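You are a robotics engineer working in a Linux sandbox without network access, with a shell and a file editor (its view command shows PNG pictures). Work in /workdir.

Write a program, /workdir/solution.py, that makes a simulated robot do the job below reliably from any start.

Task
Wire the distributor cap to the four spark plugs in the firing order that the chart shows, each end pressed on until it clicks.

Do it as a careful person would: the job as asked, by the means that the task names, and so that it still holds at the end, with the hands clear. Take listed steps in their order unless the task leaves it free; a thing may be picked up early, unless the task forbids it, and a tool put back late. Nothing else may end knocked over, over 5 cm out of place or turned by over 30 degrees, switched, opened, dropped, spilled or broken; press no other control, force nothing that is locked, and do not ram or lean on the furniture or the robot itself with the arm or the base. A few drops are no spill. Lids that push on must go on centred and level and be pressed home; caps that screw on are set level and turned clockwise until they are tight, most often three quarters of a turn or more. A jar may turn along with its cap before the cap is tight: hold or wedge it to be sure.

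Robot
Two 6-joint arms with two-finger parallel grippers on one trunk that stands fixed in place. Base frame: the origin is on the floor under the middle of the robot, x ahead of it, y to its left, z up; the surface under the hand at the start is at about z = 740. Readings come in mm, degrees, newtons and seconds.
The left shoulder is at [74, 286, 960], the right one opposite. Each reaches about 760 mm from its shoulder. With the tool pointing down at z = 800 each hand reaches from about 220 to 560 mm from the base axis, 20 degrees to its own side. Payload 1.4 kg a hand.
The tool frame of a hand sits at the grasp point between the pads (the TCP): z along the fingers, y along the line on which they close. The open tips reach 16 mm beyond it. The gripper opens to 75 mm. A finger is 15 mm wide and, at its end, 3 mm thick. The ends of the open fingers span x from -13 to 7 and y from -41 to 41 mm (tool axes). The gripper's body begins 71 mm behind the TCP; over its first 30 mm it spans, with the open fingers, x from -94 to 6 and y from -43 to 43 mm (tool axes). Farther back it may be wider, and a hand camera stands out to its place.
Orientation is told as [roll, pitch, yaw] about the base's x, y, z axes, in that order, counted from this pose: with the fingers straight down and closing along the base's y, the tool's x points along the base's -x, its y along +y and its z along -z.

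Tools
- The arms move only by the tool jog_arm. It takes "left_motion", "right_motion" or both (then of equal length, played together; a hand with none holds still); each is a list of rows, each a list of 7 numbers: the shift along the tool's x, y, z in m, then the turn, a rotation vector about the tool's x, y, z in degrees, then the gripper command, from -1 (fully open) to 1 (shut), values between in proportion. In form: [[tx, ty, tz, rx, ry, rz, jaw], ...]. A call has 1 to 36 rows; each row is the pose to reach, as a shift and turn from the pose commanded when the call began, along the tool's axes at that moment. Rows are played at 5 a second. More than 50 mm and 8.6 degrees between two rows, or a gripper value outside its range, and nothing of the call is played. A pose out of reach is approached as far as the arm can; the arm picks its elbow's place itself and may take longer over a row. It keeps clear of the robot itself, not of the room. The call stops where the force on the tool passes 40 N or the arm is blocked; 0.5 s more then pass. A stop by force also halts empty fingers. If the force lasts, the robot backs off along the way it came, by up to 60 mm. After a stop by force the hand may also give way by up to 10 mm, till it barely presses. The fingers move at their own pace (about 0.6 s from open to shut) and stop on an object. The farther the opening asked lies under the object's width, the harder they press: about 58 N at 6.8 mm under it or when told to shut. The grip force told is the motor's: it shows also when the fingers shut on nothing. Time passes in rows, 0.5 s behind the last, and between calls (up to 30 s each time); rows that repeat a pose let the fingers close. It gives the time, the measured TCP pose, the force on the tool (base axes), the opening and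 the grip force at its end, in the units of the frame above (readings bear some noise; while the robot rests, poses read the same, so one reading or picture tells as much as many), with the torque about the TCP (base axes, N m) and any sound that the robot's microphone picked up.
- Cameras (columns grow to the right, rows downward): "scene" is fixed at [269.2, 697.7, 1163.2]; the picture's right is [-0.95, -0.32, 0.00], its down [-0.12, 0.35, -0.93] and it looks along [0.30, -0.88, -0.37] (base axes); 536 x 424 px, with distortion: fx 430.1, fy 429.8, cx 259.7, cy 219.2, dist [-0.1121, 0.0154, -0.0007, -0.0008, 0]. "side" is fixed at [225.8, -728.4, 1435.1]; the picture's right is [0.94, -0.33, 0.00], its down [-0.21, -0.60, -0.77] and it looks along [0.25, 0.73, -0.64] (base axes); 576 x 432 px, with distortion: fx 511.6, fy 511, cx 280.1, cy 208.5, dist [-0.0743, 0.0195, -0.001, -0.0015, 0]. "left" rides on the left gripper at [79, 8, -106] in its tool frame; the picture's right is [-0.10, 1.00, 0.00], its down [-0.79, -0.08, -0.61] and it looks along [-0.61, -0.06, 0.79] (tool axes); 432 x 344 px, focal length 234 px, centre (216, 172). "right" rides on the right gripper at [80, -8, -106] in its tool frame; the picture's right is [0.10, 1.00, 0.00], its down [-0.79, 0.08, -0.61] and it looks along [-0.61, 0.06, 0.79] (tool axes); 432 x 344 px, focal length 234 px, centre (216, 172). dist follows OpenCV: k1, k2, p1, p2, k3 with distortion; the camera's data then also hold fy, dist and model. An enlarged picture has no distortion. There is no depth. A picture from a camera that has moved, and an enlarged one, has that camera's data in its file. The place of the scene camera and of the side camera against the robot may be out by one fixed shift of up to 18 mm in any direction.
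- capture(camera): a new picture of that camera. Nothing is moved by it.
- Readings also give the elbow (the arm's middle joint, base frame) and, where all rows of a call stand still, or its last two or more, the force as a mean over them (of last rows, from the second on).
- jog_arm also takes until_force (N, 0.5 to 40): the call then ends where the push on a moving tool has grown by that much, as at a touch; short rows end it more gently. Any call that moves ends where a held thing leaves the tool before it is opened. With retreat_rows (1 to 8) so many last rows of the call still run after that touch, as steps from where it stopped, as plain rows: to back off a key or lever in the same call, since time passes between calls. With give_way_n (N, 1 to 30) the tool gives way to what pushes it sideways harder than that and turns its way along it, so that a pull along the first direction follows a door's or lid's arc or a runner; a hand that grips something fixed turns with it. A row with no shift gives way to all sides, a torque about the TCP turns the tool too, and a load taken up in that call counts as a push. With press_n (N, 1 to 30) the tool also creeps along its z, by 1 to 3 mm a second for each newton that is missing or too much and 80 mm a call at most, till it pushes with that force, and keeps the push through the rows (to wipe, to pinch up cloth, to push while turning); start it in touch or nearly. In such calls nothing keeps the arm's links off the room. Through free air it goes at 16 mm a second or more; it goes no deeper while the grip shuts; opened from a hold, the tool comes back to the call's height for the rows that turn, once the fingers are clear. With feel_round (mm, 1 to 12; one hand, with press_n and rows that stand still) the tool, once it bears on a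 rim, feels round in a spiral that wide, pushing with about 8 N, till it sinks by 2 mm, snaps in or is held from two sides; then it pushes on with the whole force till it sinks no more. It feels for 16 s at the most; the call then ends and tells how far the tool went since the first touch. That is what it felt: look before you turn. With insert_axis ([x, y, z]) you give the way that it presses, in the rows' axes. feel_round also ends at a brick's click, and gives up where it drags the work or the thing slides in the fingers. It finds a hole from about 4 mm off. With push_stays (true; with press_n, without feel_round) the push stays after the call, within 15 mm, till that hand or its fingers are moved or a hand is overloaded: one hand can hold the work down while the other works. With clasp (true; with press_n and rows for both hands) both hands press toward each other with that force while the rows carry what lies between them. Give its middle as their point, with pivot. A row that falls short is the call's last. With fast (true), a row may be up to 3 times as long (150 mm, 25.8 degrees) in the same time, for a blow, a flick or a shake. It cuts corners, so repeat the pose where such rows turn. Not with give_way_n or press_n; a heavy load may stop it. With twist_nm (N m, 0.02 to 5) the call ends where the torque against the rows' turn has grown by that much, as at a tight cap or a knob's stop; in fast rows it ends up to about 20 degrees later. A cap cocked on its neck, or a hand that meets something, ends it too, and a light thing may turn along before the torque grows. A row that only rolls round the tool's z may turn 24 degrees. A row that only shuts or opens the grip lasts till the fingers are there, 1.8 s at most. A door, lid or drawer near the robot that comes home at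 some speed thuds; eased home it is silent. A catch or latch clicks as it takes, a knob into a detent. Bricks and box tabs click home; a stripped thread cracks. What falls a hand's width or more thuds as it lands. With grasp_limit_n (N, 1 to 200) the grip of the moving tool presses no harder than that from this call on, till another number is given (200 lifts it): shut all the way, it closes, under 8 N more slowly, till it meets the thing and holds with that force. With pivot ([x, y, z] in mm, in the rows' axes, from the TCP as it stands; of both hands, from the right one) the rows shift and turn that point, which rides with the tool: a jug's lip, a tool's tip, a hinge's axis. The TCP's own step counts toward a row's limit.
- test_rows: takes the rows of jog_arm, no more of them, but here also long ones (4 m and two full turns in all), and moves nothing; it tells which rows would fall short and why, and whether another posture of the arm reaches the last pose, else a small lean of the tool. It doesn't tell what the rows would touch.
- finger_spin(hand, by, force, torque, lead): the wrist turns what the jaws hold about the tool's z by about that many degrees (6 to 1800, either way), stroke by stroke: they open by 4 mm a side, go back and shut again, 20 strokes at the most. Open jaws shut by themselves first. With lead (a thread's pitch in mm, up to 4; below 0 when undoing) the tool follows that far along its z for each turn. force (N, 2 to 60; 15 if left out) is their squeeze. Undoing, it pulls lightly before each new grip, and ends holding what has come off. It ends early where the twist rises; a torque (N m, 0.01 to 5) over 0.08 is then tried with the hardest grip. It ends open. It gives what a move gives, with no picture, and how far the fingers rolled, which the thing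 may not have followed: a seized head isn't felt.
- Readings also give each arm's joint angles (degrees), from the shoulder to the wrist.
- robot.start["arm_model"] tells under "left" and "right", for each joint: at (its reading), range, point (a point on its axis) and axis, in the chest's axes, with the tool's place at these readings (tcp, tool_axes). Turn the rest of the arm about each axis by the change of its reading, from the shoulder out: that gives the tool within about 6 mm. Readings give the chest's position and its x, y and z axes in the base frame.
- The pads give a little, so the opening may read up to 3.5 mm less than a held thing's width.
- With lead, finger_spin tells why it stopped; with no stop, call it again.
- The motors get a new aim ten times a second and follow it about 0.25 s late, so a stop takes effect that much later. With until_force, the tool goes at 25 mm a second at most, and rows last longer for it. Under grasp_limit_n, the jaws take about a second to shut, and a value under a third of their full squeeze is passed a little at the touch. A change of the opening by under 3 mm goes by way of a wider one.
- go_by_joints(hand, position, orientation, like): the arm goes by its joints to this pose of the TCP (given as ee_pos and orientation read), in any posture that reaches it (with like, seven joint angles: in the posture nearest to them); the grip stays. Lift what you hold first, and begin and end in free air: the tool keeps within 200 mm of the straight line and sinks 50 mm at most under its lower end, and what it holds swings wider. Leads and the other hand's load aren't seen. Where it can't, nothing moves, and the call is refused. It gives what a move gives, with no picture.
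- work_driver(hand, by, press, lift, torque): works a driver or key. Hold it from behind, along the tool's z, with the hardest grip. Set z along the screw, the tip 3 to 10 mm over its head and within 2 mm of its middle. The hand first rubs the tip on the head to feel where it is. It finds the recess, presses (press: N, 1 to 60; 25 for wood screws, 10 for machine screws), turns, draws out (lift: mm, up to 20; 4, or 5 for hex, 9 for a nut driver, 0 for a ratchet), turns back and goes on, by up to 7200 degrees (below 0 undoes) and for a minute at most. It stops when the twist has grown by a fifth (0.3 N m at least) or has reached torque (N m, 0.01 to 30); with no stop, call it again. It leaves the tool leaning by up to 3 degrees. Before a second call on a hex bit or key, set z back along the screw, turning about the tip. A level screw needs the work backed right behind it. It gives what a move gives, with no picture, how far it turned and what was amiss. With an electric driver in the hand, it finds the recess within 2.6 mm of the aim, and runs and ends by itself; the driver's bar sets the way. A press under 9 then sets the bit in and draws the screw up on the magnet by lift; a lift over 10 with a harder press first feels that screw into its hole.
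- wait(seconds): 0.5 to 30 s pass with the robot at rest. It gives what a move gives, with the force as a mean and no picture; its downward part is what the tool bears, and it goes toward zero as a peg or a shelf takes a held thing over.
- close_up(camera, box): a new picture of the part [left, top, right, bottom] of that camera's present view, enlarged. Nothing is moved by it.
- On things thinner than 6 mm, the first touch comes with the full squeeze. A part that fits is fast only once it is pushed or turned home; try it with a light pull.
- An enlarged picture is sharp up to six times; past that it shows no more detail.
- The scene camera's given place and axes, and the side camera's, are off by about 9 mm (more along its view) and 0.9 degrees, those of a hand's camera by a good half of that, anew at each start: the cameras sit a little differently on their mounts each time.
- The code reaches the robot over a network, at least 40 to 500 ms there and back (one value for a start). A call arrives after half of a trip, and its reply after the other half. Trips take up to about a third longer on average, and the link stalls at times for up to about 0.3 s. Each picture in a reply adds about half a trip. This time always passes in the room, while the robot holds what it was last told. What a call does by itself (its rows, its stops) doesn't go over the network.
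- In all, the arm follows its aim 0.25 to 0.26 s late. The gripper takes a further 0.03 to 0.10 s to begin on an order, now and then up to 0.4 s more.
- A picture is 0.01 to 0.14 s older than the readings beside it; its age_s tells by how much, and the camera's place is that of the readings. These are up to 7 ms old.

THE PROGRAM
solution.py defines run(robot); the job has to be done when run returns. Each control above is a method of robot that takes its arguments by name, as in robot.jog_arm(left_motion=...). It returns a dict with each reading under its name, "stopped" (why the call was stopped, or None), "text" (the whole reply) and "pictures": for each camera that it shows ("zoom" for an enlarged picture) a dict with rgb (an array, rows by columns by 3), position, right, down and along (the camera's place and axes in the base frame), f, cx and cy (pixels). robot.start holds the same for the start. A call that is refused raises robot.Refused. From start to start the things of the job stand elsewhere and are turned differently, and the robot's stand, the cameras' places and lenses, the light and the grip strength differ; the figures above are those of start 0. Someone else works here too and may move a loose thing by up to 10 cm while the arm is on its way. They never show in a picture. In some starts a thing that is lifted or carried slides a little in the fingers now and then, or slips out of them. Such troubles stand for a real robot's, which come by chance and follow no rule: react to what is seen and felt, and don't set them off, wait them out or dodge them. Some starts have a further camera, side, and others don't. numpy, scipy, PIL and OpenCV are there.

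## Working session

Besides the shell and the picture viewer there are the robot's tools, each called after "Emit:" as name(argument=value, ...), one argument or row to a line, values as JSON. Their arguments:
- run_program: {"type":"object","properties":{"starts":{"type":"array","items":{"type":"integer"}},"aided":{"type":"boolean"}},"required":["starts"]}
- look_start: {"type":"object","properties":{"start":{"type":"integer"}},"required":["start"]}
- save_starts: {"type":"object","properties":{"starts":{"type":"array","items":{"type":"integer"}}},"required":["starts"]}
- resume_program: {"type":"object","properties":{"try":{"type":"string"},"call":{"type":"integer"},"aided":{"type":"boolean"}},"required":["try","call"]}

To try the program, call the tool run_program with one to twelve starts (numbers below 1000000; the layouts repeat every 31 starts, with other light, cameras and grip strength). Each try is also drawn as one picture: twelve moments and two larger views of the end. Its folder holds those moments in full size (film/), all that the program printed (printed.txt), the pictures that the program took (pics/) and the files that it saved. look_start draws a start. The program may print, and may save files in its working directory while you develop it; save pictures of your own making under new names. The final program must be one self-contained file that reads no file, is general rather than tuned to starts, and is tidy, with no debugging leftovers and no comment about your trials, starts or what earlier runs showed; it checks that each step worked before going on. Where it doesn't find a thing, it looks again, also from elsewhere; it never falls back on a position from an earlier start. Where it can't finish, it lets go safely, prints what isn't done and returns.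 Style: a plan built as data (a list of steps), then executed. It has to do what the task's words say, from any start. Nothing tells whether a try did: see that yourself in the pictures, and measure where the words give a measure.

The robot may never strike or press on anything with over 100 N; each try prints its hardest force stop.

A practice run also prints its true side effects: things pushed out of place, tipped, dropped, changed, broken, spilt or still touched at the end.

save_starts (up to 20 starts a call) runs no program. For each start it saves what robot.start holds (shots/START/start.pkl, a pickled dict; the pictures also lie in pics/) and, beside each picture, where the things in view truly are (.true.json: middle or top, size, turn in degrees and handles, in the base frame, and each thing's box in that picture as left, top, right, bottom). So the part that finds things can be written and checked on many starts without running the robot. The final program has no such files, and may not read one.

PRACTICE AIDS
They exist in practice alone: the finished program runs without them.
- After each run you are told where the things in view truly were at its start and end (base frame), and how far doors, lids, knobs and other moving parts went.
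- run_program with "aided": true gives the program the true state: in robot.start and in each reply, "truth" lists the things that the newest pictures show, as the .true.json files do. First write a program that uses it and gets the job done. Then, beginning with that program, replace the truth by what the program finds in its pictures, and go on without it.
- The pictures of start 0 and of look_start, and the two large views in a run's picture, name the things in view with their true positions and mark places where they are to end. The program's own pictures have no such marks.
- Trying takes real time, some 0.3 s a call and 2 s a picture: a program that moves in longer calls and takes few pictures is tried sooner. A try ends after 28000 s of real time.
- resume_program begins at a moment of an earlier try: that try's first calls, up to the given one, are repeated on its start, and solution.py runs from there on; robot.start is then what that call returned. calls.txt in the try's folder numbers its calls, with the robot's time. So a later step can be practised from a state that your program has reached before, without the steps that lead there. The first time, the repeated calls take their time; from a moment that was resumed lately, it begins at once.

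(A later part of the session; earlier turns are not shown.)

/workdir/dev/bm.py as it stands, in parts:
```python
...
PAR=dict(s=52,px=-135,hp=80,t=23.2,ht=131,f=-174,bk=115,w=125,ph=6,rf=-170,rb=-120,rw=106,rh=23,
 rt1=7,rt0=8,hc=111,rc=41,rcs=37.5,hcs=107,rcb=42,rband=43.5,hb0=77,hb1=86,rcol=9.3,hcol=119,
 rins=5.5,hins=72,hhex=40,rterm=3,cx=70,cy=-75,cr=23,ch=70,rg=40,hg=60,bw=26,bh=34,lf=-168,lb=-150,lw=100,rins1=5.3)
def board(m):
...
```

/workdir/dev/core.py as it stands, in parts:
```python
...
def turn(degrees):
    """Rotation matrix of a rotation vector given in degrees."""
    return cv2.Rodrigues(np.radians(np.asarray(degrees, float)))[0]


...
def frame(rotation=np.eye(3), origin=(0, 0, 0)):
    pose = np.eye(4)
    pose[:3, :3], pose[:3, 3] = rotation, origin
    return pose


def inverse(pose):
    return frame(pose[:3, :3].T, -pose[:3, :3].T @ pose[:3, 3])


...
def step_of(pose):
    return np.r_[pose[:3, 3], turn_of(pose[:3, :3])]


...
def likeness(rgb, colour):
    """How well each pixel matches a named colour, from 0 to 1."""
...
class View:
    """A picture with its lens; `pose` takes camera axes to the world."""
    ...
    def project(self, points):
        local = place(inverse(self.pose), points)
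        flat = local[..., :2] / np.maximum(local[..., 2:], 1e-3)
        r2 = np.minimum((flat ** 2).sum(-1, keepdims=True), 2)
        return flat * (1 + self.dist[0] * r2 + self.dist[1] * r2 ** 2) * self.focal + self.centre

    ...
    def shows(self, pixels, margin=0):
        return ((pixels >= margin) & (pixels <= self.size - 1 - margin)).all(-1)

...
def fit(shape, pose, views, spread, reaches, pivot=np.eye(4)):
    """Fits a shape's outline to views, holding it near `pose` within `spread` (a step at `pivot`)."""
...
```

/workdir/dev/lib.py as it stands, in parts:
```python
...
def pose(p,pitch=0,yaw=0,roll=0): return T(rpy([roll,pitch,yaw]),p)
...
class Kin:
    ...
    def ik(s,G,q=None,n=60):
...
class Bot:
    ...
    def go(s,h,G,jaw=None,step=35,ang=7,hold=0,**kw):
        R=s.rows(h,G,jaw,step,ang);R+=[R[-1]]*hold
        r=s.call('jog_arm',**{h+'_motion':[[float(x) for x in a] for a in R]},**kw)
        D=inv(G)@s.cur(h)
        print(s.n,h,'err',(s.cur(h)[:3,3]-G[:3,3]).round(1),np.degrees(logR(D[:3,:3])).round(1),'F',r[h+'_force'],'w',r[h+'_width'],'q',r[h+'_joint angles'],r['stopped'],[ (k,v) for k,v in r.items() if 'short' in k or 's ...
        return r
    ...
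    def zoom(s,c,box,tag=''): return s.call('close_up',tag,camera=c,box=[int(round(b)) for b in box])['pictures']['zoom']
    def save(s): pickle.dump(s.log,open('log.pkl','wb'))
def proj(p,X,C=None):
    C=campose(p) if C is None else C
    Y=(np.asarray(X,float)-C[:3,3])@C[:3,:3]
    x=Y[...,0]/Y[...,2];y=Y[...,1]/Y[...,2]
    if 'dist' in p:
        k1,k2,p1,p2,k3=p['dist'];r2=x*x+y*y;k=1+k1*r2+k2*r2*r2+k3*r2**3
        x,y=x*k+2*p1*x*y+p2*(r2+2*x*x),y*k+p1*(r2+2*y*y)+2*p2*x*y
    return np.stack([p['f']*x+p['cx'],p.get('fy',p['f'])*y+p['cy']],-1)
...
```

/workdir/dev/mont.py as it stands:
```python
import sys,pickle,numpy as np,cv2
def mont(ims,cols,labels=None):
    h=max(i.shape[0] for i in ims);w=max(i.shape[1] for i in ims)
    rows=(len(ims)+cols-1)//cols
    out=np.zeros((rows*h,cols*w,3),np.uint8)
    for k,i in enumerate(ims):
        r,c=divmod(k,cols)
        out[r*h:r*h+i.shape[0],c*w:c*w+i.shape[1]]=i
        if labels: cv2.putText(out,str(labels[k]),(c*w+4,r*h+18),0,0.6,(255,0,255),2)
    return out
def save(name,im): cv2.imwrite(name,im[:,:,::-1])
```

View /workdir/view/a.png

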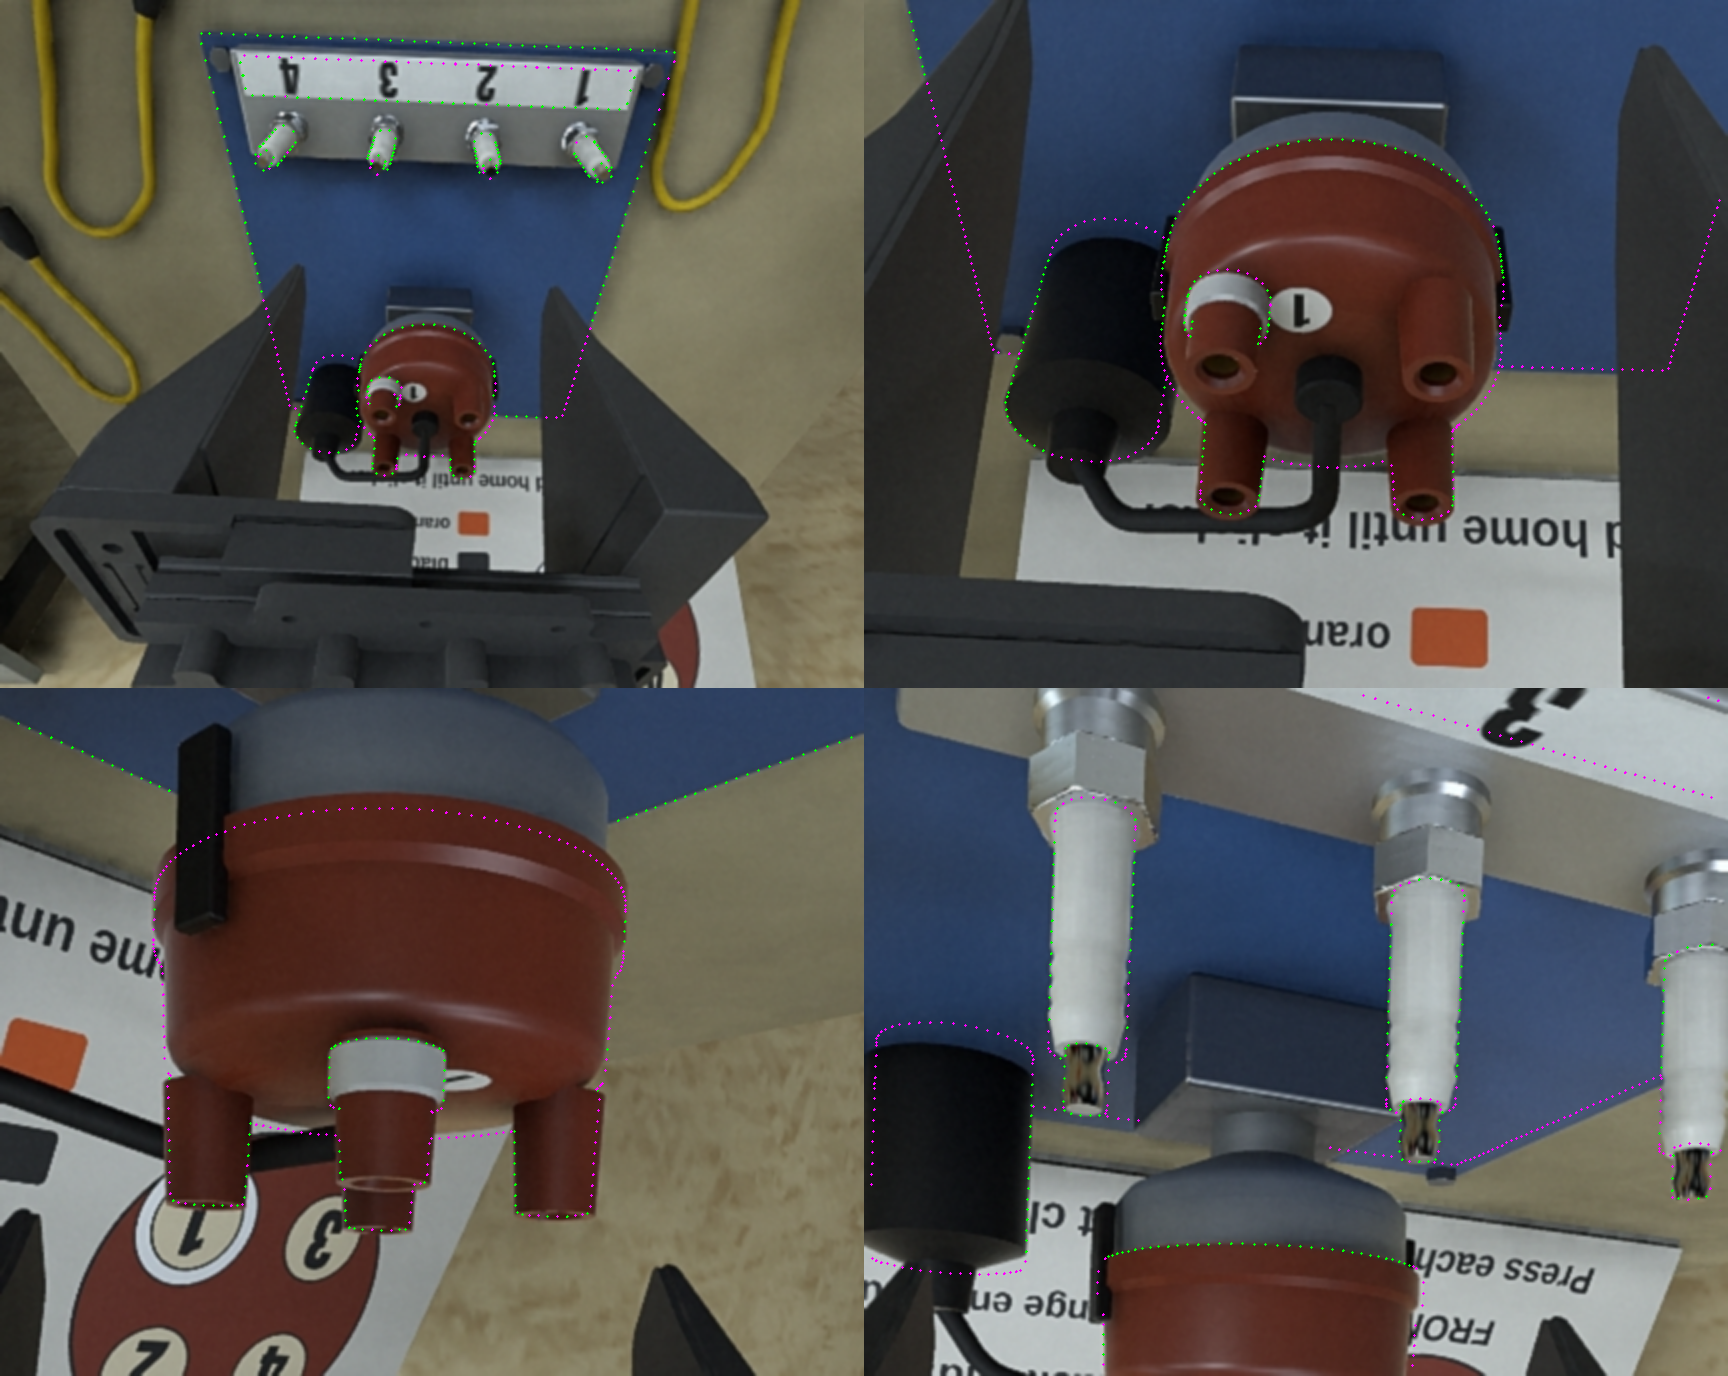

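```bash
cd /workdir; cat >> dev/bm.py <<'E'

TABLE=740.
def board_probes():
    x,y=np.meshgrid(np.arange(-110,110,20),np.arange(-110,111,20))
    plate=np.c_[x.ravel(),y.ravel(),np.full(x.size,6)]
    t=np.linspace(0,1,14)[:,None]
    ring=np.array([[-186,-137,0],[127,-137,0],[127,137,0],[-186,137,0],[-186,-137,0]])
    around=np.concatenate([a+t*(b-a) for a,b in zip(ring,ring[1:])])
    label=np.c_[np.full(12,-158),np.linspace(-95,95,12),np.full(12,23)]
    cap=np.array([(a,b,z) for a in(-22,0,22) for b in (-22,0,22) for z in (92,102)])
    return [('blue',plate,1.0),('blue',around,-1.0),('white',label,0.4),('red',cap,0.5)]
def board_score(view,poses):
    total=0
    for colour,points,weight in board_probes():
        m=cv2.GaussianBlur(likeness(view.rgb,colour),(0,0),1.5)
        px=view.project(np.einsum('nij,pj->npi',poses[:,:3,:3],points)+poses[:,None,:3,3])
        ij=np.clip(px,0,view.size-1).round().astype(int)
        total=total+weight*(m[ij[...,1],ij[...,0]]*view.shows(px)).mean(1)
    return total
def find_board(views):
    best=np.array([500.,-80,0])
    for span,st in (((200,250,32),(20,20,8)),((20,20,8),(5,5,2))):
        g=best+np.stack(np.meshgrid(*[np.arange(-a,a+1,b) for a,b in zip(span,st)]),-1).reshape(-1,3)
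        poses=np.array([frame(turn([0,0,a]),[x,y,TABLE]) for x,y,a in g])
        sc=sum(board_score(v,poses) for v in views)
        best=g[sc.argmax()]
    return poses[sc.argmax()],sc.max()
def aim(view,B,span=6):
    g=np.stack(np.meshgrid(*[np.arange(-span,span+.1,span/4)]*3),-1).reshape(-1,3)
    poses=np.array([view.pose@frame(turn(a))@inverse(view.pose)@B for a in g])
    return poses[(board_score(view,poses)-0.001*(g**2).sum(1)).argmax()]
E
cat > dev/t2.py <<'E'
import sys,json,time;sys.path.insert(0,'/workdir/dev')
from bm import *
from mont import *
np.set_printoptions(suppress=True,precision=1,linewidth=200)
S=board(PAR);out={}
for i in range(31):
    d=pickle.load(open(f'/workdir/shots/{i}/start.pkl','rb'));s=f'{i:2d}';out[i]={}
    for c in ['scene','side','left','right']:
        v=View(d['pictures'][c]);B,sc=find_board([v])
        G,sup,_=fit(S,B,[v],[15,15,15,4,4,4],[10,8,6,4,3,2,2],inverse(B)@v.pose)
        s+=f' | {c[:2]} {sc:.2f} {sup:.2f} '+'%4.0f %4.0f %3.0f %4.1f %4.1f %5.1f'%tuple(step_of(G));out[i][c]=(G,sup)
    print(s)
pickle.dump(out,open('/workdir/dev/boards.pkl','wb'))
E
time python3 dev/t2.py
```

```text
 0 | sc 1.38 0.37  547  -64 744 -0.2 -2.5   4.2 | si 1.37 0.71  552  -67 742  0.1 -0.3  -0.0 | le 1.09 0.22  568  -53 750 -0.0 -0.6   7.0 | ri 1.18 0.49  525  -45 732  1.5  0.1   4.1
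 1 | sc 1.23 0.39  505  -52 750 -0.2 -2.9   4.0 | si 1.22 0.60  501  -49 751  0.4  1.1   0.3 | le 1.21 0.67  494  -62 737  0.8  0.6  -1.5 | ri 1.15 0.58  489  -64 732  0.7 -0.7   1.3
 2 | sc 1.38 0.72  537  -73 742 -0.2 -0.2   0.8 | si 1.44 0.47  541  -64 745 -0.3  0.4   2.3 | le 0.73 0.15  568    5 730  0.9  0.1   7.9 | ri 1.22 0.65  549  -67 745  0.2 -0.7   0.2
 3 | sc 1.15 0.47  452  -78 760  1.4 -2.4   2.6 | si 1.36 0.63  444  -51 741  0.2 -0.6   0.3 | le 1.08 0.64  449  -45 729  2.2  0.8  -1.1 | ri 1.22 0.63  447  -47 750  2.3 -0.0   2.1
 4 | sc 1.37 0.43  588  -47 749 -2.5 -4.0  -4.7 | si 1.55 0.48  563  -55 747 -0.2 -1.6   2.4 | le 0.72 0.19  553  -98 746 -0.1 -0.7   9.1 | ri 1.30 0.76  564  -62 752  0.4 -1.7  -0.3
 5 | sc 1.27 0.40  502 -181 745  0.6 -1.0   1.9 | si 1.34 0.66  504 -160 742 -0.1 -0.9  -0.4 | le 0.75 0.42  497 -174 753  0.4 -1.0  -0.8 | ri 1.25 0.70  494 -169 742 -0.8  0.5   0.3
 6 | sc 1.17 0.53  498 -179 740  0.8 -0.4   2.2 | si 1.37 0.62  502 -171 754 -0.0  1.4  -0.2 | le 0.83 0.24  562 -190 732  0.5 -0.6   2.4 | ri 1.28 0.55  495 -170 731  0.2 -0.7  -1.2
 7 | sc 1.09 0.40  453  -45 745  0.1 -1.0   2.4 | si 1.36 0.36  461  -73 739  0.2 -0.0   0.0 | le 1.11 0.60  446  -66 741 -0.6  0.9   0.8 | ri 1.17 0.67  452  -51 744  1.0 -0.3   1.5
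 8 | sc 0.95 0.34  525 -148 744  0.6 -2.0   3.3 | si 1.29 0.45  536 -176 745 -0.2 -1.9  -1.7 | le 0.80 0.54  542 -140 731  2.5  1.5  -2.3 | ri 1.18 0.68  552 -162 736  1.1  0.7  -1.8
 9 | sc 1.10 0.61  446  -75 748  0.3 -0.4   0.1 | si 1.35 0.54  456  -59 742 -0.1 -0.3  -0.3 | le 0.94 0.65  446 -101 761 -0.5 -3.8  -6.9 | ri 1.38 0.59  441  -55 741  1.8  2.5   0.9
10 | sc 1.31 0.30  561  -21 737 -0.5 -1.9 -11.2 | si 1.35 0.64  551  -63 743 -0.0  0.7   0.5 | le 0.47 0.08  586   36 739  0.3 -0.2 -39.8 | ri 1.14 0.46  551  -36 744  2.9 -0.4   0.6
11 | sc 1.47 0.46  461  -84 748 -0.2  0.3   1.1 | si 1.35 0.41  433  -62 752 -0.4 -2.1  -4.6 | le 1.11 0.30  481  -77 742 -1.5  1.3   1.3 | ri 1.21 0.63  457  -71 735 -0.2  0.1  -0.8
12 | sc 0.78 0.26  542  -73 749 -0.1 -0.4  10.0 | si 1.35 0.35  561  -75 752 -0.9 -1.3   5.9 | le 1.05 0.62  541  -69 736 -0.9  1.5   0.7 | ri 1.10 0.43  547  -79 727  0.4  0.1  -1.4
13 | sc 1.10 0.48  498  -83 748  0.2 -0.4  -2.2 | si 1.17 0.42  510  -55 761  0.0  1.2   1.9 | le 1.06 0.58  492  -60 732  1.1  1.1  -1.3 | ri 1.10 0.63  499  -57 754  2.4 -1.9  -0.7
14 | sc 1.28 0.72  508  -56 742 -0.5 -0.8  -0.2 | si 1.21 0.25  504  -49 747 -0.6 -0.0   9.5 | le 1.15 0.40  488  -23 721  2.1  1.6   1.0 | ri 1.02 0.70  512  -42 764  3.2 -2.0   0.0
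15 | sc 0.91 0.54  467  -68 734  1.0 -0.7   0.1 | si 1.39 0.41  448  -63 745 -1.0 -1.8   4.4 | le 1.20 0.68  447  -46 738  1.2  1.2   2.2 | ri 1.15 0.66  445  -64 734  0.3  1.6  -0.1
16 | sc 1.09 0.67  490  -85 749 -0.0 -0.4  -0.4 | si 1.38 0.69  515  -77 746 -0.2 -0.6  -0.3 | le 0.93 0.15  539  -98 735  1.4 -1.2   1.5 | ri 1.16 0.58  485  -77 732 -0.2  0.4  -0.1
17 | sc 1.40 0.49  540  -68 738  0.8 -2.0   3.2 | si 1.48 0.68  546  -63 752 -0.2  0.2   0.2 | le 0.41 0.21  524  -45 748 -0.9  0.1  10.7 | ri 1.25 0.46  553  -67 751 -0.2 -1.4   0.2
18 | sc 1.39 0.46  554  -68 760 -0.8 -3.7  -4.8 | si 1.58 0.50  545  -80 744 -1.3 -3.0   2.5 | le 0.98 0.61  621  -48 748  1.4 -3.0   8.1 | ri 1.29 0.60  557  -56 755  2.9 -0.1  -2.9
19 | sc 1.26 0.49  561  -72 746 -1.0  0.1  -3.2 | si 1.43 0.38  546  -69 747 -1.1 -1.1   4.5 | le 0.36 0.17  502  -13 757 -1.8 -0.0  24.2 | ri 0.88 0.52  545  -52 748 -0.3 -0.9   2.7
20 | sc 1.09 0.37  489  -57 746  0.4 -1.6   4.3 | si 1.41 0.64  507  -68 762  0.1  0.6  -0.3 | le 0.95 0.61  478  -82 741 -3.5  1.8  -1.5 | ri 1.04 0.62  505  -43 754  1.4 -3.1   2.8
21 | sc 1.22 0.70  500 -183 747 -1.3 -0.9  -0.5 | si 1.30 0.65  499 -180 741  0.2  0.0  -0.2 | le 0.41 0.03  563 -132 739  0.2 -0.1  -1.7 | ri 1.19 0.50  489 -191 718 -1.2  0.6  -2.6
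22 | sc 1.23 0.54  491  -55 743  0.8 -0.8   0.6 | si 1.38 0.52  506  -58 747  0.3 -0.6   0.1 | le 1.13 0.57  508  -42 725  2.4  1.2   0.4 | ri 1.18 0.66  520  -56 740 -1.4 -2.1   4.2
23 | sc 1.14 0.64  499 -169 746  0.3  0.1   0.3 | si 1.08 0.34  524 -154 740  0.1 -0.2  -0.4 | le 0.50 0.23  523 -148 752 -2.6  1.7  -6.6 | ri 0.99 0.51  488 -152 748  1.2 -1.0   3.3
24 | sc 0.98 0.68  542  -79 744 -0.4 -0.2   0.7 | si 1.13 0.41  567  -85 745 -0.5 -0.0  -0.0 | le 0.74 0.39  540  -15 730  1.8 -0.1   3.1 | ri 0.79 0.50  548  -46 728  2.1 -1.4   1.5
25 | sc 1.23 0.64  500 -133 741 -0.5  0.2  -0.4 | si 1.27 0.57  510 -128 747 -0.3  1.0  -0.1 | le 0.77 0.14  489  -81 737 -0.2  0.8  -7.9 | ri 1.06 0.56  511 -105 758  0.5 -2.9   2.2
26 | sc 0.99 0.57  548 -108 748 -0.5 -0.1  -1.7 | si 1.47 0.52  557  -69 747 -0.4 -0.2   0.7 | le 1.09 0.49  564  -65 763 -1.2 -2.4   4.3 | ri 0.86 0.53  560  -42 755  2.5 -1.8   1.3
27 | sc 1.43 0.37  555  -88 738 -0.5 -1.2   5.7 | si 1.25 0.55  540  -72 744 -0.3  1.6   0.1 | le 0.95 0.53  543  -83 749 -1.0  0.5  -2.7 | ri 1.15 0.65  551  -68 750 -1.5 -1.0   2.0
28 | sc 1.12 0.48  546  -76 740 -0.8  0.8  -1.7 | si 1.39 0.53  542  -73 743 -0.2 -0.9  -0.6 | le 1.05 0.39  530  -67 735 -0.1 -0.1  -3.0 | ri 0.90 0.61  532  -38 753  3.0  0.2   2.8
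29 | sc 1.44 0.46  501 -136 735  1.0 -0.9   1.6 | si 1.35 0.61  498 -170 750 -1.8 -2.3  -1.1 | le 0.98 0.25  517 -164 745 -1.2  2.5  -0.4 | ri 1.11 0.59  509 -158 753 -1.6 -2.3   3.5
30 | sc 0.99 0.53  551  -55 752  0.6 -1.4   1.7 | si 1.11 0.65  554  -71 742 -0.7 -0.6  -0.5 | le 0.97 0.40  550  -43 735  0.9 -0.3   2.9 | ri 0.99 0.44  549  -51 742  1.3 -0.6   2.5
real	0m44.881s
user	0m43.543s
sys	0m1.389s
```

```bash
cd /workdir; cat > solution.py <<'E'
import sys; sys.path.insert(0,'/workdir/dev')
from lib import *
import bm
np.set_printoptions(suppress=True,precision=1,linewidth=200)
def run(robot):
    b=Bot(robot)
    try: main(b)
    finally: b.save()
def zat(b,c,p,X,z):
    u=proj(p,X);w=216/z;h=172/z
    u=np.clip(u,[w,h],[432-w,344-h])
    return b.zoom(c,[u[0]-w,u[1]-h,u[0]+w,u[1]+h])
def main(b):
    P=b.r.start['pictures']
    B,_=bm.find_board([bm.View(P[c]) for c in ('scene','side')]);c=B[:3,3]*[1,1,0];print(c)
    b.go('left',pose([280,300,1010]));b.go('right',pose([280,-300,1010]))
    for h,s in (('right',1),('left',-1)):
        L=[([-170,-s*120,970],-5,0,0),([-140,-s*30,930],0,0,0),([-150,-s*100,930],0,s*45,0),([-150,-s*60,950],-10,-s*25,0),([-130,-s*170,860],10,0,0),([-130,-s*170,830],10,s*50,0),
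           ([-135,-s*78,960],-55,s*30,0),([-135,-s*78,875],-55,s*30,1),([-135,-s*26,875],-55,s*15,1),([-135,-s*26,875],-55,s*50,1),([-135,-s*26,950],-55,s*50,0),([-23,-s*23,930],-55,s*40,1),([-23,-s*23,925],-55,s*75,1),([23,-s*23,925],-55,s*60,1),([-100,-s*50,1050],-40,s*70,0)]
        for p,pi,ya,z in L:
            G=pose(c+p,pi,ya);q,e=b.kin[h].ik(G)
            if e>1: print('skip',p,pi,ya,q);continue
            b.go(h,G,hold=1);pic=b.cap(h)
            if z: zat(b,h,pic,c+p+[0,0,-75],1.8)
        b.go(h,pose([280,-s*300,1010]))
E
```

```text
(no output)
```

Emit:
run_program(
  starts=[9,21,4,20],
)

```text
start 9: the program ran to its end; ended at 78 s after 76 calls; force stops 0; side effects: none; picture: runs/007_start9/film.png
truly, at the start (base frame, mm): ignition lead middle [358.0, 189.0, 745.0]; black lead end middle [282.0, 249.0, 748.0], turned -125.0 degrees; orange lead end middle [255.0, 209.0, 749.0], turned -125.0 degrees; ignition lead middle [488.0, 109.0, 745.0]; black lead end middle [390.0, 142.0, 748.0], turned -95.0 degrees; orange lead end middle [386.0, 94.0, 749.0], turned -95.0 degrees; ignition lead middle [448.0, -232.0, 745.0]; black lead end middle [345.0, -235.0, 748.0], turned -75.0 degrees; orange lead end middle [359.0, -280.0, 749.0], turned -75.0 degrees; ignition lead middle [396.0, -302.0, 745.0]; black lead end middle [291.0, -319.0, 748.0], turned -58.0 degrees; orange lead end middle [317.0, -357.0, 749.0], turned -58.0 degrees
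truly, at the end (base frame, mm): ignition lead middle [358.0, 189.0, 745.0]; black lead end middle [282.0, 249.0, 748.0], turned -125.0 degrees; orange lead end middle [255.0, 209.0, 749.0], turned -125.0 degrees; ignition lead middle [488.0, 109.0, 745.0]; black lead end middle [390.0, 142.0, 748.0], turned -95.0 degrees; orange lead end middle [386.0, 94.0, 749.0], turned -95.0 degrees; ignition lead middle [448.0, -232.0, 745.0]; black lead end middle [345.0, -235.0, 748.0], turned -75.0 degrees; orange lead end middle [359.0, -280.0, 749.0], turned -75.0 degrees; ignition lead middle [396.0, -302.0, 745.0]; black lead end middle [291.0, -319.0, 748.0], turned -58.0 degrees; orange lead end middle [317.0, -357.0, 749.0], turned -58.0 degrees
77.8, -8.7] None []
31 right err [ 2.1 -0.1  0.4] [0.6 0.1 0.3] F [-1.8, 1.6, -0.3] w 75.0 q [16.2, 13.7, 0.0, 113.6, 15.7, 46.1, -42.8] None []
34 right err [ 0.2 -1.8  0.5] [-0.5 -0.3 -0.1] F [-1.9, -0.7, -1.3] w 75.0 q [16.5, 16.8, 0.0, 111.7, 5.4, 55.2, -28.5] None []
37 right err [ 0.8  3.3 -4.2] [ 0.  -0.   0.5] F [3.6, -0.2, 1.6] w 75.0 q [22.9, -2.4, 0.0, 96.5, 56.2, 61.9, -39.0] None []
39 right err [ 2.4 -0.1  3.8] [-0.  -1.3 -0.7] F [0.2, 1.3, 0.1] w 75.0 q [0.0, -2.1, 0.0, 98.8, 82.0, 89.9, -0.6] None []
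40 left err [ 1.4 -1.4  0.7] [ 0.2 -0.1  0. ] F [-0.9, 1.9, -0.7] w 75.0 q [44.4, 17.9, 0.0, 85.3, 73.1, 93.4, 44.4] None []
42 left err [ 2.6  1.2 -1.6] [-0.3 -0.6  0.3] F [-1.9, 4.0, -1.6] w 75.0 q [48.6, 43.4, 0.0, 56.4, 80.1, 90.7, 48.3] None []
44 left err [-2.  -3.1 -1. ] [ 0.3  0.6 -0.5] F [2.7, -3.2, 0.8] w 75.0 q [47.8, 32.0, 0.0, 75.2, 73.4, 89.7, 3.2] None []
46 left err [1.6 0.2 0.7] [ 0.6  0.1 -0. ] F [1.7, -0.5, -0.7] w 75.0 q [49.3, 27.4, 0.0, 76.0, 73.3, 99.3, 74.0] None []
48 left err [2.5 0.4 2.4] [-0.3 -0.6 -0.4] F [-0.1, 0.4, 0.6] w 75.0 q [30.6, 33.8, 0.0, 90.1, 64.4, 85.5, 30.6] None []
50 left err [-1.7  0.8  2.2] [0.6 0.1 0.1] F [0.8, 0.2, 0.4] w 75.0 q [39.2, 38.7, 0.0, 89.6, 61.7, 91.3, -10.7] None []
52 left err [-0.7  0.6 -4.1] [0.  0.7 0.5] F [1.5, -2.4, 1.4] w 75.0 q [55.2, -5.7, 0.0, 129.9, 4.1, 110.2, 14.8] None []
54 left err [-0.8 -1.1  5. ] [ 0.2 -1.  -0.4] F [-0.7, -0.4, 1.4] w 75.0 q [55.5, 4.3, 0.0, 141.7, -19.3, 110.7, 15.3] None []
57 left err [ 0.   1.6 -3.1] [-0.1  0.2  0.2] F [-0.2, 2.8, -1.9] w 75.0 q [64.0, 17.4, 0.0, 123.9, -4.3, 128.1, 33.3] None []
60 left err [-0.9 -3.2 -1.3] [-0.1  0.2  0. ] F [0.8, -1.6, 1.0] w 75.0 q [54.4, 12.3, 0.0, 133.8, -20.7, 93.7, 2.5] None []
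63 left err [-1.7  0.2 -4. ] [ 0.   0.3 -0. ] F [-1.1, 0.2, -0.5] w 75.0 q [54.1, 2.1, 0.0, 125.8, -2.4, 93.4, 2.4] None []
65 left err [0.1 0.9 7.4] [ 0.5 -0.7  0.1] F [-2.7, 2.4, 0.3] w 75.0 q [43.5, 18.4, 0.0, 109.0, -3.0, 92.5, 1.9] None []
68 left err [ 0.6 -0.8 -0.2] [-0.3  0.1 -0.5] F [2.4, -1.3, 0.8] w 75.0 q [35.1, 24.8, 0.0, 100.7, 6.9, 58.6, -25.1] None []
71 left err [-2.5  1.2 -2.6] [0.7 0.3 0.6] F [-1.6, 0.9, 0.3] w 75.0 q [34.6, 28.6, 0.0, 96.5, 3.3, 68.8, -16.1] None []
74 left err [ 3.4 -2.9 -4.4] [-0.3 -0.1 -0.8] F [1.3, -0.7, -0.9] w 75.0 q [42.9, 13.1, 0.0, 80.9, 49.1, 73.3, -20.6] None []
76 left err [0.1 0.  7. ] [ 0.4 -0.8  0.7] F [-0.8, -0.6, -1.6] w 75.0 q [-0.1, -2.0, 0.0, 98.1, 83.2, 89.6, -0.8] None []

start 21: the program ran to its end; ended at 74 s after 66 calls; force stops 0; side effects: none; picture: runs/007_start21/film.png
truly, at the start (base frame, mm): ignition lead middle [349.0, 42.0, 748.0]; black lead end middle [259.0, 81.0, 749.0], turned -108.0 degrees; orange lead end middle [244.0, 35.0, 749.0], turned -108.0 degrees; ignition lead middle [452.0, 24.0, 745.0]; black lead end middle [354.0, 57.0, 749.0], turned -95.0 degrees; orange lead end middle [351.0, 9.0, 749.0], turned -95.0 degrees; ignition lead middle [541.0, -366.0, 745.0]; black lead end middle [443.0, -335.0, 748.0], turned -94.0 degrees; orange lead end middle [440.0, -382.0, 749.0], turned -95.0 degrees; ignition lead middle [402.0, -403.0, 745.0]; black lead end middle [298.0, -382.0, 748.0], turned -68.0 degrees; orange lead end middle [317.0, -426.0, 749.0], turned -67.0 degrees
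truly, at the end (base frame, mm): ignition lead middle [349.0, 42.0, 748.0]; black lead end middle [259.0, 81.0, 749.0], turned -108.0 degrees; orange lead end middle [244.0, 35.0, 749.0], turned -108.0 degrees; ignition lead middle [452.0, 24.0, 745.0]; black lead end middle [354.0, 57.0, 749.0], turned -95.0 degrees; orange lead end middle [351.0, 9.0, 749.0], turned -95.0 degrees; ignition lead middle [541.0, -366.0, 745.0]; black lead end middle [443.0, -335.0, 748.0], turned -94.0 degrees; orange lead end middle [440.0, -382.0, 749.0], turned -95.0 degrees; ignition lead middle [402.0, -403.0, 745.0]; black lead end middle [298.0, -382.0, 748.0], turned -68.0 degrees; orange lead end middle [317.0, -426.0, 749.0], turned -67.0 degrees
0.4  0. ] F [-2.1, 0.4, 1.0] w 75.1 q [2.7, -8.0, 0.0, 151.7, -8.4, 53.1, -31.5] None []
26 right err [-0.9 -0.1 -2.9] [-0.5  0.4  0.1] F [-0.6, 0.9, -1.9] w 75.1 q [2.2, -17.8, 0.0, 139.6, 15.2, 52.5, -32.7] None []
28 right err [-0.7 -1.9  3.1] [-0.  -0.2 -0.2] F [-4.9, -0.9, -1.1] w 75.1 q [4.1, 5.2, 0.0, 124.5, 1.0, 61.2, -22.6] None []
31 right err [0.7 2.9 1.2] [0.5 0.  0.2] F [-1.8, 0.7, -0.2] w 75.1 q [-1.1, 21.8, 0.0, 99.9, 38.6, 37.5, -65.9] None []
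34 right err [ 0.8 -1.4  2.7] [-0.2 -0.1 -0.2] F [-0.3, -0.5, 0.6] w 75.1 q [-0.2, 23.0, 0.0, 100.1, 21.6, 44.4, -45.3] None []
37 right err [ 1.4  1.3 -4.3] [-0.1 -0.1  0.2] F [-3.1, 0.6, -3.1] w 75.1 q [0.4, 5.2, 0.0, 87.2, 71.4, 52.8, -64.0] None []
39 right err [1.7 0.3 3.1] [-0.  -0.9 -0.8] F [0.0, -0.4, 1.2] w 75.1 q [0.2, -1.8, 0.0, 98.7, 82.2, 90.0, -0.6] None []
skip [-170, 120, 970] -5 0 [50.7 50.5 33.1 87.  93.9 50.6]
skip [-140, 30, 930] 0 0 [52.9 71.6  5.8 87.  89.8 53.5]
skip [-150, 100, 930] 0 -45 [52.4 69.2  7.9 87.  90.   7.5]
skip [-150, 60, 950] -10 25 [54.2 58.5 23.  84.7 99.8 79. ]
40 left err [2.  2.  3.5] [ 0.1 -0.7  0. ] F [1.6, -0.4, 0.1] w 75.1 q [39.2, 58.0, 0.0, 47.2, 82.0, 84.1, 38.8] None []
skip [-130, 170, 830] 10 -50 [46.1 69.7 32.4 87.  90.7 -3.8]
42 left err [ 1.1 -2.1 -3.3] [ 0.2  0.8 -0.6] F [1.6, -2.3, 0.3] w 75.1 q [59.3, 19.2, 0.0, 101.3, 9.0, 113.2, 18.8] None []
44 left err [-0.3 -0.6  5.9] [-0.1 -0.5 -0.4] F [0.8, 0.2, 0.0] w 75.1 q [59.7, 25.6, 0.0, 112.1, -9.3, 114.2, 18.3] None []
47 left err [ 0.5  2.1 -2.4] [ 0.1 -0.   0.5] F [0.5, -0.2, -1.3] w 75.1 q [65.5, 39.1, 0.0, 89.6, 8.9, 129.1, 34.2] None []
50 left err [-1.2 -1.5 -4.3] [-0.4  0.2 -0.1] F [0.4, -1.9, 0.3] w 75.1 q [58.6, 32.8, 0.0, 103.7, -10.9, 97.3, 5.0] None []
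53 left err [-1.2  1.3 -2.1] [-0.4  0.2 -0.1] F [0.7, -0.2, -1.8] w 75.1 q [58.3, 25.2, 0.0, 96.2, 4.2, 97.1, 4.9] None []
55 left err [-0.7 -2.5  8.2] [ 0.9 -0.7  0.2] F [-4.5, 7.1, -1.4] w 75.1 q [49.7, 41.9, 0.0, 72.5, 10.3, 97.0, 5.2] None []
58 left err [ 1.2  0.5 -0.7] [-0.6 -0.1 -0.5] F [-3.1, 1.8, -1.0] w 75.1 q [42.4, 46.7, 0.0, 65.9, 16.8, 64.4, -19.5] None []
61 left err [-0.8 -1.1 -0.4] [0.7 0.2 0.6] F [-8.6, 6.6, -1.1] w 75.1 q [41.9, 53.0, 0.0, 54.8, 19.0, 74.5, -11.4] None []
64 left err [ 2.1  0.8 -0.4] [-0.2  0.1 -0.7] F [-4.9, 3.5, -3.5] w 75.1 q [49.1, 45.7, 0.0, 29.9, 66.3, 77.0, -15.6] None []
66 left err [ 3.4 -2.2  1.6] [ 0.  -0.5  0.3] F [0.9, -0.2, 2.2] w 75.1 q [0.5, -1.1, 0.0, 98.4, 82.2, 90.0, 0.3] None []

start 4: the program ran to its end; ended at 80 s after 72 calls; force stops 0; side effects: none; picture: runs/007_start4/film.png
truly, at the start (base frame, mm): ignition lead middle [516.0, 271.0, 745.0]; black lead end middle [414.0, 260.0, 748.0], turned -70.0 degrees; orange lead end middle [430.0, 215.0, 749.0], turned -71.0 degrees; ignition lead middle [440.0, 95.0, 745.0]; black lead end middle [357.0, 146.0, 748.0], turned -119.0 degrees; orange lead end middle [335.0, 104.0, 749.0], turned -119.0 degrees; ignition lead middle [523.0, -256.0, 745.0]; black lead end middle [423.0, -232.0, 748.0], turned -90.0 degrees; orange lead end middle [423.0, -280.0, 749.0], turned -90.0 degrees; ignition lead middle [441.0, -362.0, 745.0]; black lead end middle [339.0, -343.0, 748.0], turned -87.0 degrees; orange lead end middle [342.0, -391.0, 749.0], turned -87.0 degrees
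truly, at the end (base frame, mm): ignition lead middle [516.0, 271.0, 745.0]; black lead end middle [414.0, 260.0, 748.0], turned -70.0 degrees; orange lead end middle [430.0, 215.0, 749.0], turned -71.0 degrees; ignition lead middle [440.0, 95.0, 745.0]; black lead end middle [357.0, 146.0, 748.0], turned -119.0 degrees; orange lead end middle [335.0, 104.0, 749.0], turned -119.0 degrees; ignition lead middle [523.0, -256.0, 745.0]; black lead end middle [423.0, -232.0, 748.0], turned -90.0 degrees; orange lead end middle [423.0, -280.0, 749.0], turned -90.0 degrees; ignition lead middle [441.0, -362.0, 745.0]; black lead end middle [339.0, -343.0, 748.0], turned -87.0 degrees; orange lead end middle [342.0, -391.0, 749.0], turned -87.0 degrees
3, -15.3] None []
28 right err [0.6 0.4 8.3] [-0.3 -0.9 -0.7] F [-1.7, -0.5, 0.0] w 75.0 q [20.8, 26.4, 0.0, 97.2, 2.1, 74.0, -11.8] None []
31 right err [ 2.  -0.8  0.4] [0.5 0.4 0.8] F [0.4, 0.2, 0.7] w 75.0 q [14.5, 39.9, 0.0, 74.0, 30.9, 45.1, -44.6] None []
34 right err [-1.7 -0.3 -1.5] [-0.5  0.  -0.3] F [-2.0, -0.3, -0.6] w 75.0 q [15.1, 42.7, 0.0, 71.9, 20.4, 54.2, -30.2] None []
37 right err [ 2.7 -0.2 -4.9] [-0.2  0.2  1.2] F [-5.8, -1.3, -3.8] w 75.0 q [18.4, 27.1, 0.0, 60.2, 65.6, 59.7, -43.1] None []
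39 right err [4.4 3.1 1.9] [-0.  -1.2 -1.1] F [3.9, 0.8, 2.1] w 75.0 q [0.8, -1.6, 0.0, 98.7, 81.7, 90.0, -0.3] None []
40 left err [-1.4  2.7  2. ] [ 0.6 -0.4 -0.1] F [-2.9, 1.4, -1.6] w 75.0 q [31.2, 37.4, 0.0, 56.0, 81.7, 92.2, 31.2] None []
skip [-140, 30, 930] 0 0 [37.3 70.3  6.  87.  89.9 37.6]
skip [-150, 100, 930] 0 -45 [35.4 57.8 29.8 87.  90.  -9.6]
42 left err [11.4 -9.8  0.9] [ 3.1 -1.5 -0.5] F [-3.1, 3.5, -3.1] w 75.0 q [36.9, 50.6, 0.0, 37.5, 83.6, 98.6, 61.6] None []
44 left err [-0.2  7.6  0.9] [-1.1 -1.3 -0.6] F [-3.2, 1.5, -0.4] w 75.0 q [21.2, 58.4, 0.0, 46.8, 83.3, 87.9, 21.5] None []
46 left err [-19.7   6.9   0.4] [2.5 4.1 0.4] F [-2.2, 1.3, 0.1] w 75.0 q [28.8, 61.3, 0.0, 50.3, 82.5, 92.8, -21.1] None []
48 left err [ 0.7  1.5 -0.2] [0.5 0.1 0.3] F [2.6, -1.6, -0.3] w 75.0 q [36.9, 8.6, 0.0, 115.2, 1.4, 95.2, 3.6] None []
50 left err [ 0.4 -1.   4. ] [-0.1 -0.9 -0. ] F [0.2, 0.7, 0.5] w 75.0 q [37.5, 17.8, 0.0, 125.6, -19.0, 96.2, 4.2] None []
53 left err [ 0.8 -0.1 -1.3] [ 0.3  0.5 -0. ] F [0.0, 1.1, -0.2] w 75.0 q [47.0, 26.6, 0.0, 111.5, -8.2, 115.3, 19.8] None []
56 left err [-3.7 -0.7 -3.8] [-0.5  0.7 -0.1] F [-2.5, 1.2, -0.5] w 75.0 q [38.4, 24.3, 0.0, 116.8, -14.9, 81.1, -6.7] None []
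59 left err [-1.7  0.5 -2. ] [-0.2  0.  -0.1] F [-0.3, -0.4, -0.8] w 75.0 q [37.9, 16.2, 0.0, 108.8, 0.7, 80.2, -6.9] None []
61 left err [ 4.1 -1.   9.3] [ 0.7 -0.9  0.7] F [-2.2, 1.1, -1.3] w 75.0 q [31.8, 36.6, 0.0, 81.3, 6.6, 82.6, -5.4] None []
64 left err [-1.2 -0.2 -1.1] [-0.6 -0.2 -0.7] F [1.7, -1.8, 0.8] w 75.0 q [25.5, 46.0, 0.0, 65.7, 24.9, 51.9, -32.8] None []
67 left err [-2.3  0.3  0.1] [0.3 0.3 0.2] F [-1.5, 1.0, -0.3] w 75.0 q [25.6, 51.3, 0.0, 56.9, 22.6, 62.3, -21.8] None []
70 left err [ 2.8 -1.1 -8.6] [ 0.2  0.1 -0.8] F [-1.3, 0.6, -2.3] w 75.0 q [30.5, 37.7, 0.0, 45.0, 64.5, 65.7, -31.5] None []
72 left err [ 3.3 -0.4  5.9] [ 0.  -0.6  0.7] F [2.1, -0.7, 0.7] w 75.0 q [0.2, -1.2, 0.0, 97.5, 83.0, 90.0, -0.5] None []

start 20: the program ran to its end; ended at 83 s after 74 calls; force stops 0; side effects: none; picture: runs/007_start20/film.png
truly, at the start (base frame, mm): ignition lead middle [530.0, 253.0, 745.0]; black lead end middle [427.0, 260.0, 748.0], turned -80.0 degrees; orange lead end middle [435.0, 213.0, 749.0], turned -80.0 degrees; ignition lead middle [392.0, 131.0, 745.0]; black lead end middle [289.0, 125.0, 748.0], turned -73.0 degrees; orange lead end middle [304.0, 79.0, 749.0], turned -73.0 degrees; ignition lead middle [510.0, -316.0, 745.0]; black lead end middle [409.0, -295.0, 748.0], turned -88.0 degrees; orange lead end middle [411.0, -343.0, 749.0], turned -89.0 degrees; ignition lead middle [404.0, -365.0, 748.0]; black lead end middle [312.0, -326.0, 749.0], turned -102.0 degrees; orange lead end middle [301.0, -374.0, 749.0], turned -104.0 degrees
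truly, at the end (base frame, mm): ignition lead middle [530.0, 253.0, 745.0]; black lead end middle [427.0, 260.0, 748.0], turned -80.0 degrees; orange lead end middle [435.0, 213.0, 749.0], turned -80.0 degrees; ignition lead middle [392.0, 131.0, 745.0]; black lead end middle [289.0, 125.0, 748.0], turned -73.0 degrees; orange lead end middle [304.0, 79.0, 749.0], turned -73.0 degrees; ignition lead middle [510.0, -316.0, 745.0]; black lead end middle [409.0, -295.0, 748.0], turned -88.0 degrees; orange lead end middle [411.0, -343.0, 749.0], turned -89.0 degrees; ignition lead middle [404.0, -365.0, 748.0]; black lead end middle [312.0, -326.0, 749.0], turned -102.0 degrees; orange lead end middle [301.0, -374.0, 749.0], turned -104.0 degrees
5] F [-1.9, -1.1, 0.7] w 74.9 q [20.8, 10.2, 0.0, 119.7, -3.8, 74.0, -11.6] None []
31 right err [ 1.7 -0.6  0.3] [0.7 0.  0.5] F [-3.5, 0.7, -1.5] w 74.9 q [13.0, 22.3, 0.0, 101.5, 21.8, 44.1, -46.3] None []
34 right err [0.8 0.1 1.7] [-0.4 -0.1 -0.3] F [5.3, 0.5, 0.6] w 74.9 q [13.8, 25.3, 0.0, 98.8, 11.4, 53.3, -31.3] None []
37 right err [ 1.  -0.3 -6.5] [-0.3  0.2  0.8] F [-0.7, 0.0, -1.2] w 74.9 q [17.6, 6.8, 0.0, 87.1, 59.4, 59.4, -44.3] None []
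39 right err [2.3 0.7 3.5] [-0.  -0.8 -0.6] F [-2.5, 0.2, -2.4] w 74.9 q [0.2, -1.6, 0.0, 98.4, 82.4, 89.9, -0.4] None []
40 left err [-0.2 -2.1  0.6] [ 0.8  0.1 -0. ] F [-1.9, 1.8, -1.2] w 74.9 q [40.9, 26.9, 0.0, 72.6, 76.2, 92.6, 40.7] None []
skip [-140, 30, 930] 0 0 [45.5 62.6 19.5 87.  90.  45.5]
42 left err [0.6 1.8 1.1] [-0.5 -0.2 -0.8] F [-1.5, 2.2, -1.6] w 74.9 q [44.0, 41.1, 0.0, 59.8, 78.9, 90.5, -0.2] None []
44 left err [-0.2 -1.4 -3.6] [-0.2  0.6  0.6] F [-2.5, 3.8, -1.9] w 74.9 q [46.0, 38.4, 0.0, 59.8, 78.9, 98.9, 70.1] None []
46 left err [-0.2  1.3  3.8] [-0.4 -0.5  0.1] F [-5.7, 2.4, 0.2] w 74.9 q [28.9, 43.1, 0.0, 74.1, 71.3, 85.8, 28.4] None []
48 left err [ 0.  -1.6  2.5] [ 0.7 -0.3 -0.7] F [-0.5, 0.5, 0.3] w 74.9 q [36.5, 48.1, 0.0, 72.8, 68.7, 91.5, -12.7] None []
50 left err [-1.4 -0.6 -6.1] [0.5 0.8 0.9] F [2.2, -0.7, 0.9] w 74.9 q [49.7, 2.2, 0.0, 122.9, 2.2, 105.3, 10.9] None []
52 left err [-0.4 -1.3  5. ] [ 0.4 -0.8 -0.1] F [0.1, -0.9, 1.7] w 74.9 q [49.9, 11.2, 0.0, 133.6, -19.1, 106.0, 11.5] None []
55 left err [ 1.7  2.3 -2.2] [-0.4 -0.1  0.2] F [-0.6, 1.8, 0.5] w 74.9 q [58.5, 22.8, 0.0, 116.8, -5.6, 124.6, 28.4] None []
58 left err [-0.8 -1.2 -3.5] [-0.4  0.4 -0.3] F [-1.5, -0.1, -0.9] w 74.9 q [49.4, 18.8, 0.0, 125.4, -18.8, 89.8, 0.0] None []
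61 left err [-0.8  1.1 -1.7] [ 0.2 -0.   0.1] F [-0.5, -0.2, -1.4] w 74.9 q [49.0, 9.2, 0.0, 117.6, -1.8, 89.0, -0.7] None []
63 left err [-1.8 -2.4  6.2] [ 0.7 -0.7  0.3] F [-1.0, 1.7, -0.4] w 74.9 q [40.9, 26.7, 0.0, 97.4, 0.1, 90.0, 0.2] None []
66 left err [ 2.1  1.2 -0.8] [-0.7  0.2 -0.6] F [-1.4, 0.6, 0.9] w 74.9 q [32.7, 33.7, 0.0, 86.8, 12.7, 57.3, -26.8] None []
69 left err [-2.8  0.4 -0.2] [0.9 0.2 0.1] F [-2.5, 0.5, 0.6] w 74.9 q [32.5, 37.7, 0.0, 81.2, 9.8, 67.0, -16.8] None []
72 left err [ 3.7 -0.6 -5.9] [-0.2  0.2 -0.5] F [0.2, 0.1, -1.1] w 74.9 q [39.5, 23.2, 0.0, 67.5, 53.6, 71.3, -23.8] None []
74 left err [ 3.2 -0.5  4.3] [ 0.3 -0.8  0.2] F [1.9, 0.4, 2.3] w 74.9 q [0.0, -1.4, 0.0, 98.1, 82.5, 89.7, -0.2] None []
```

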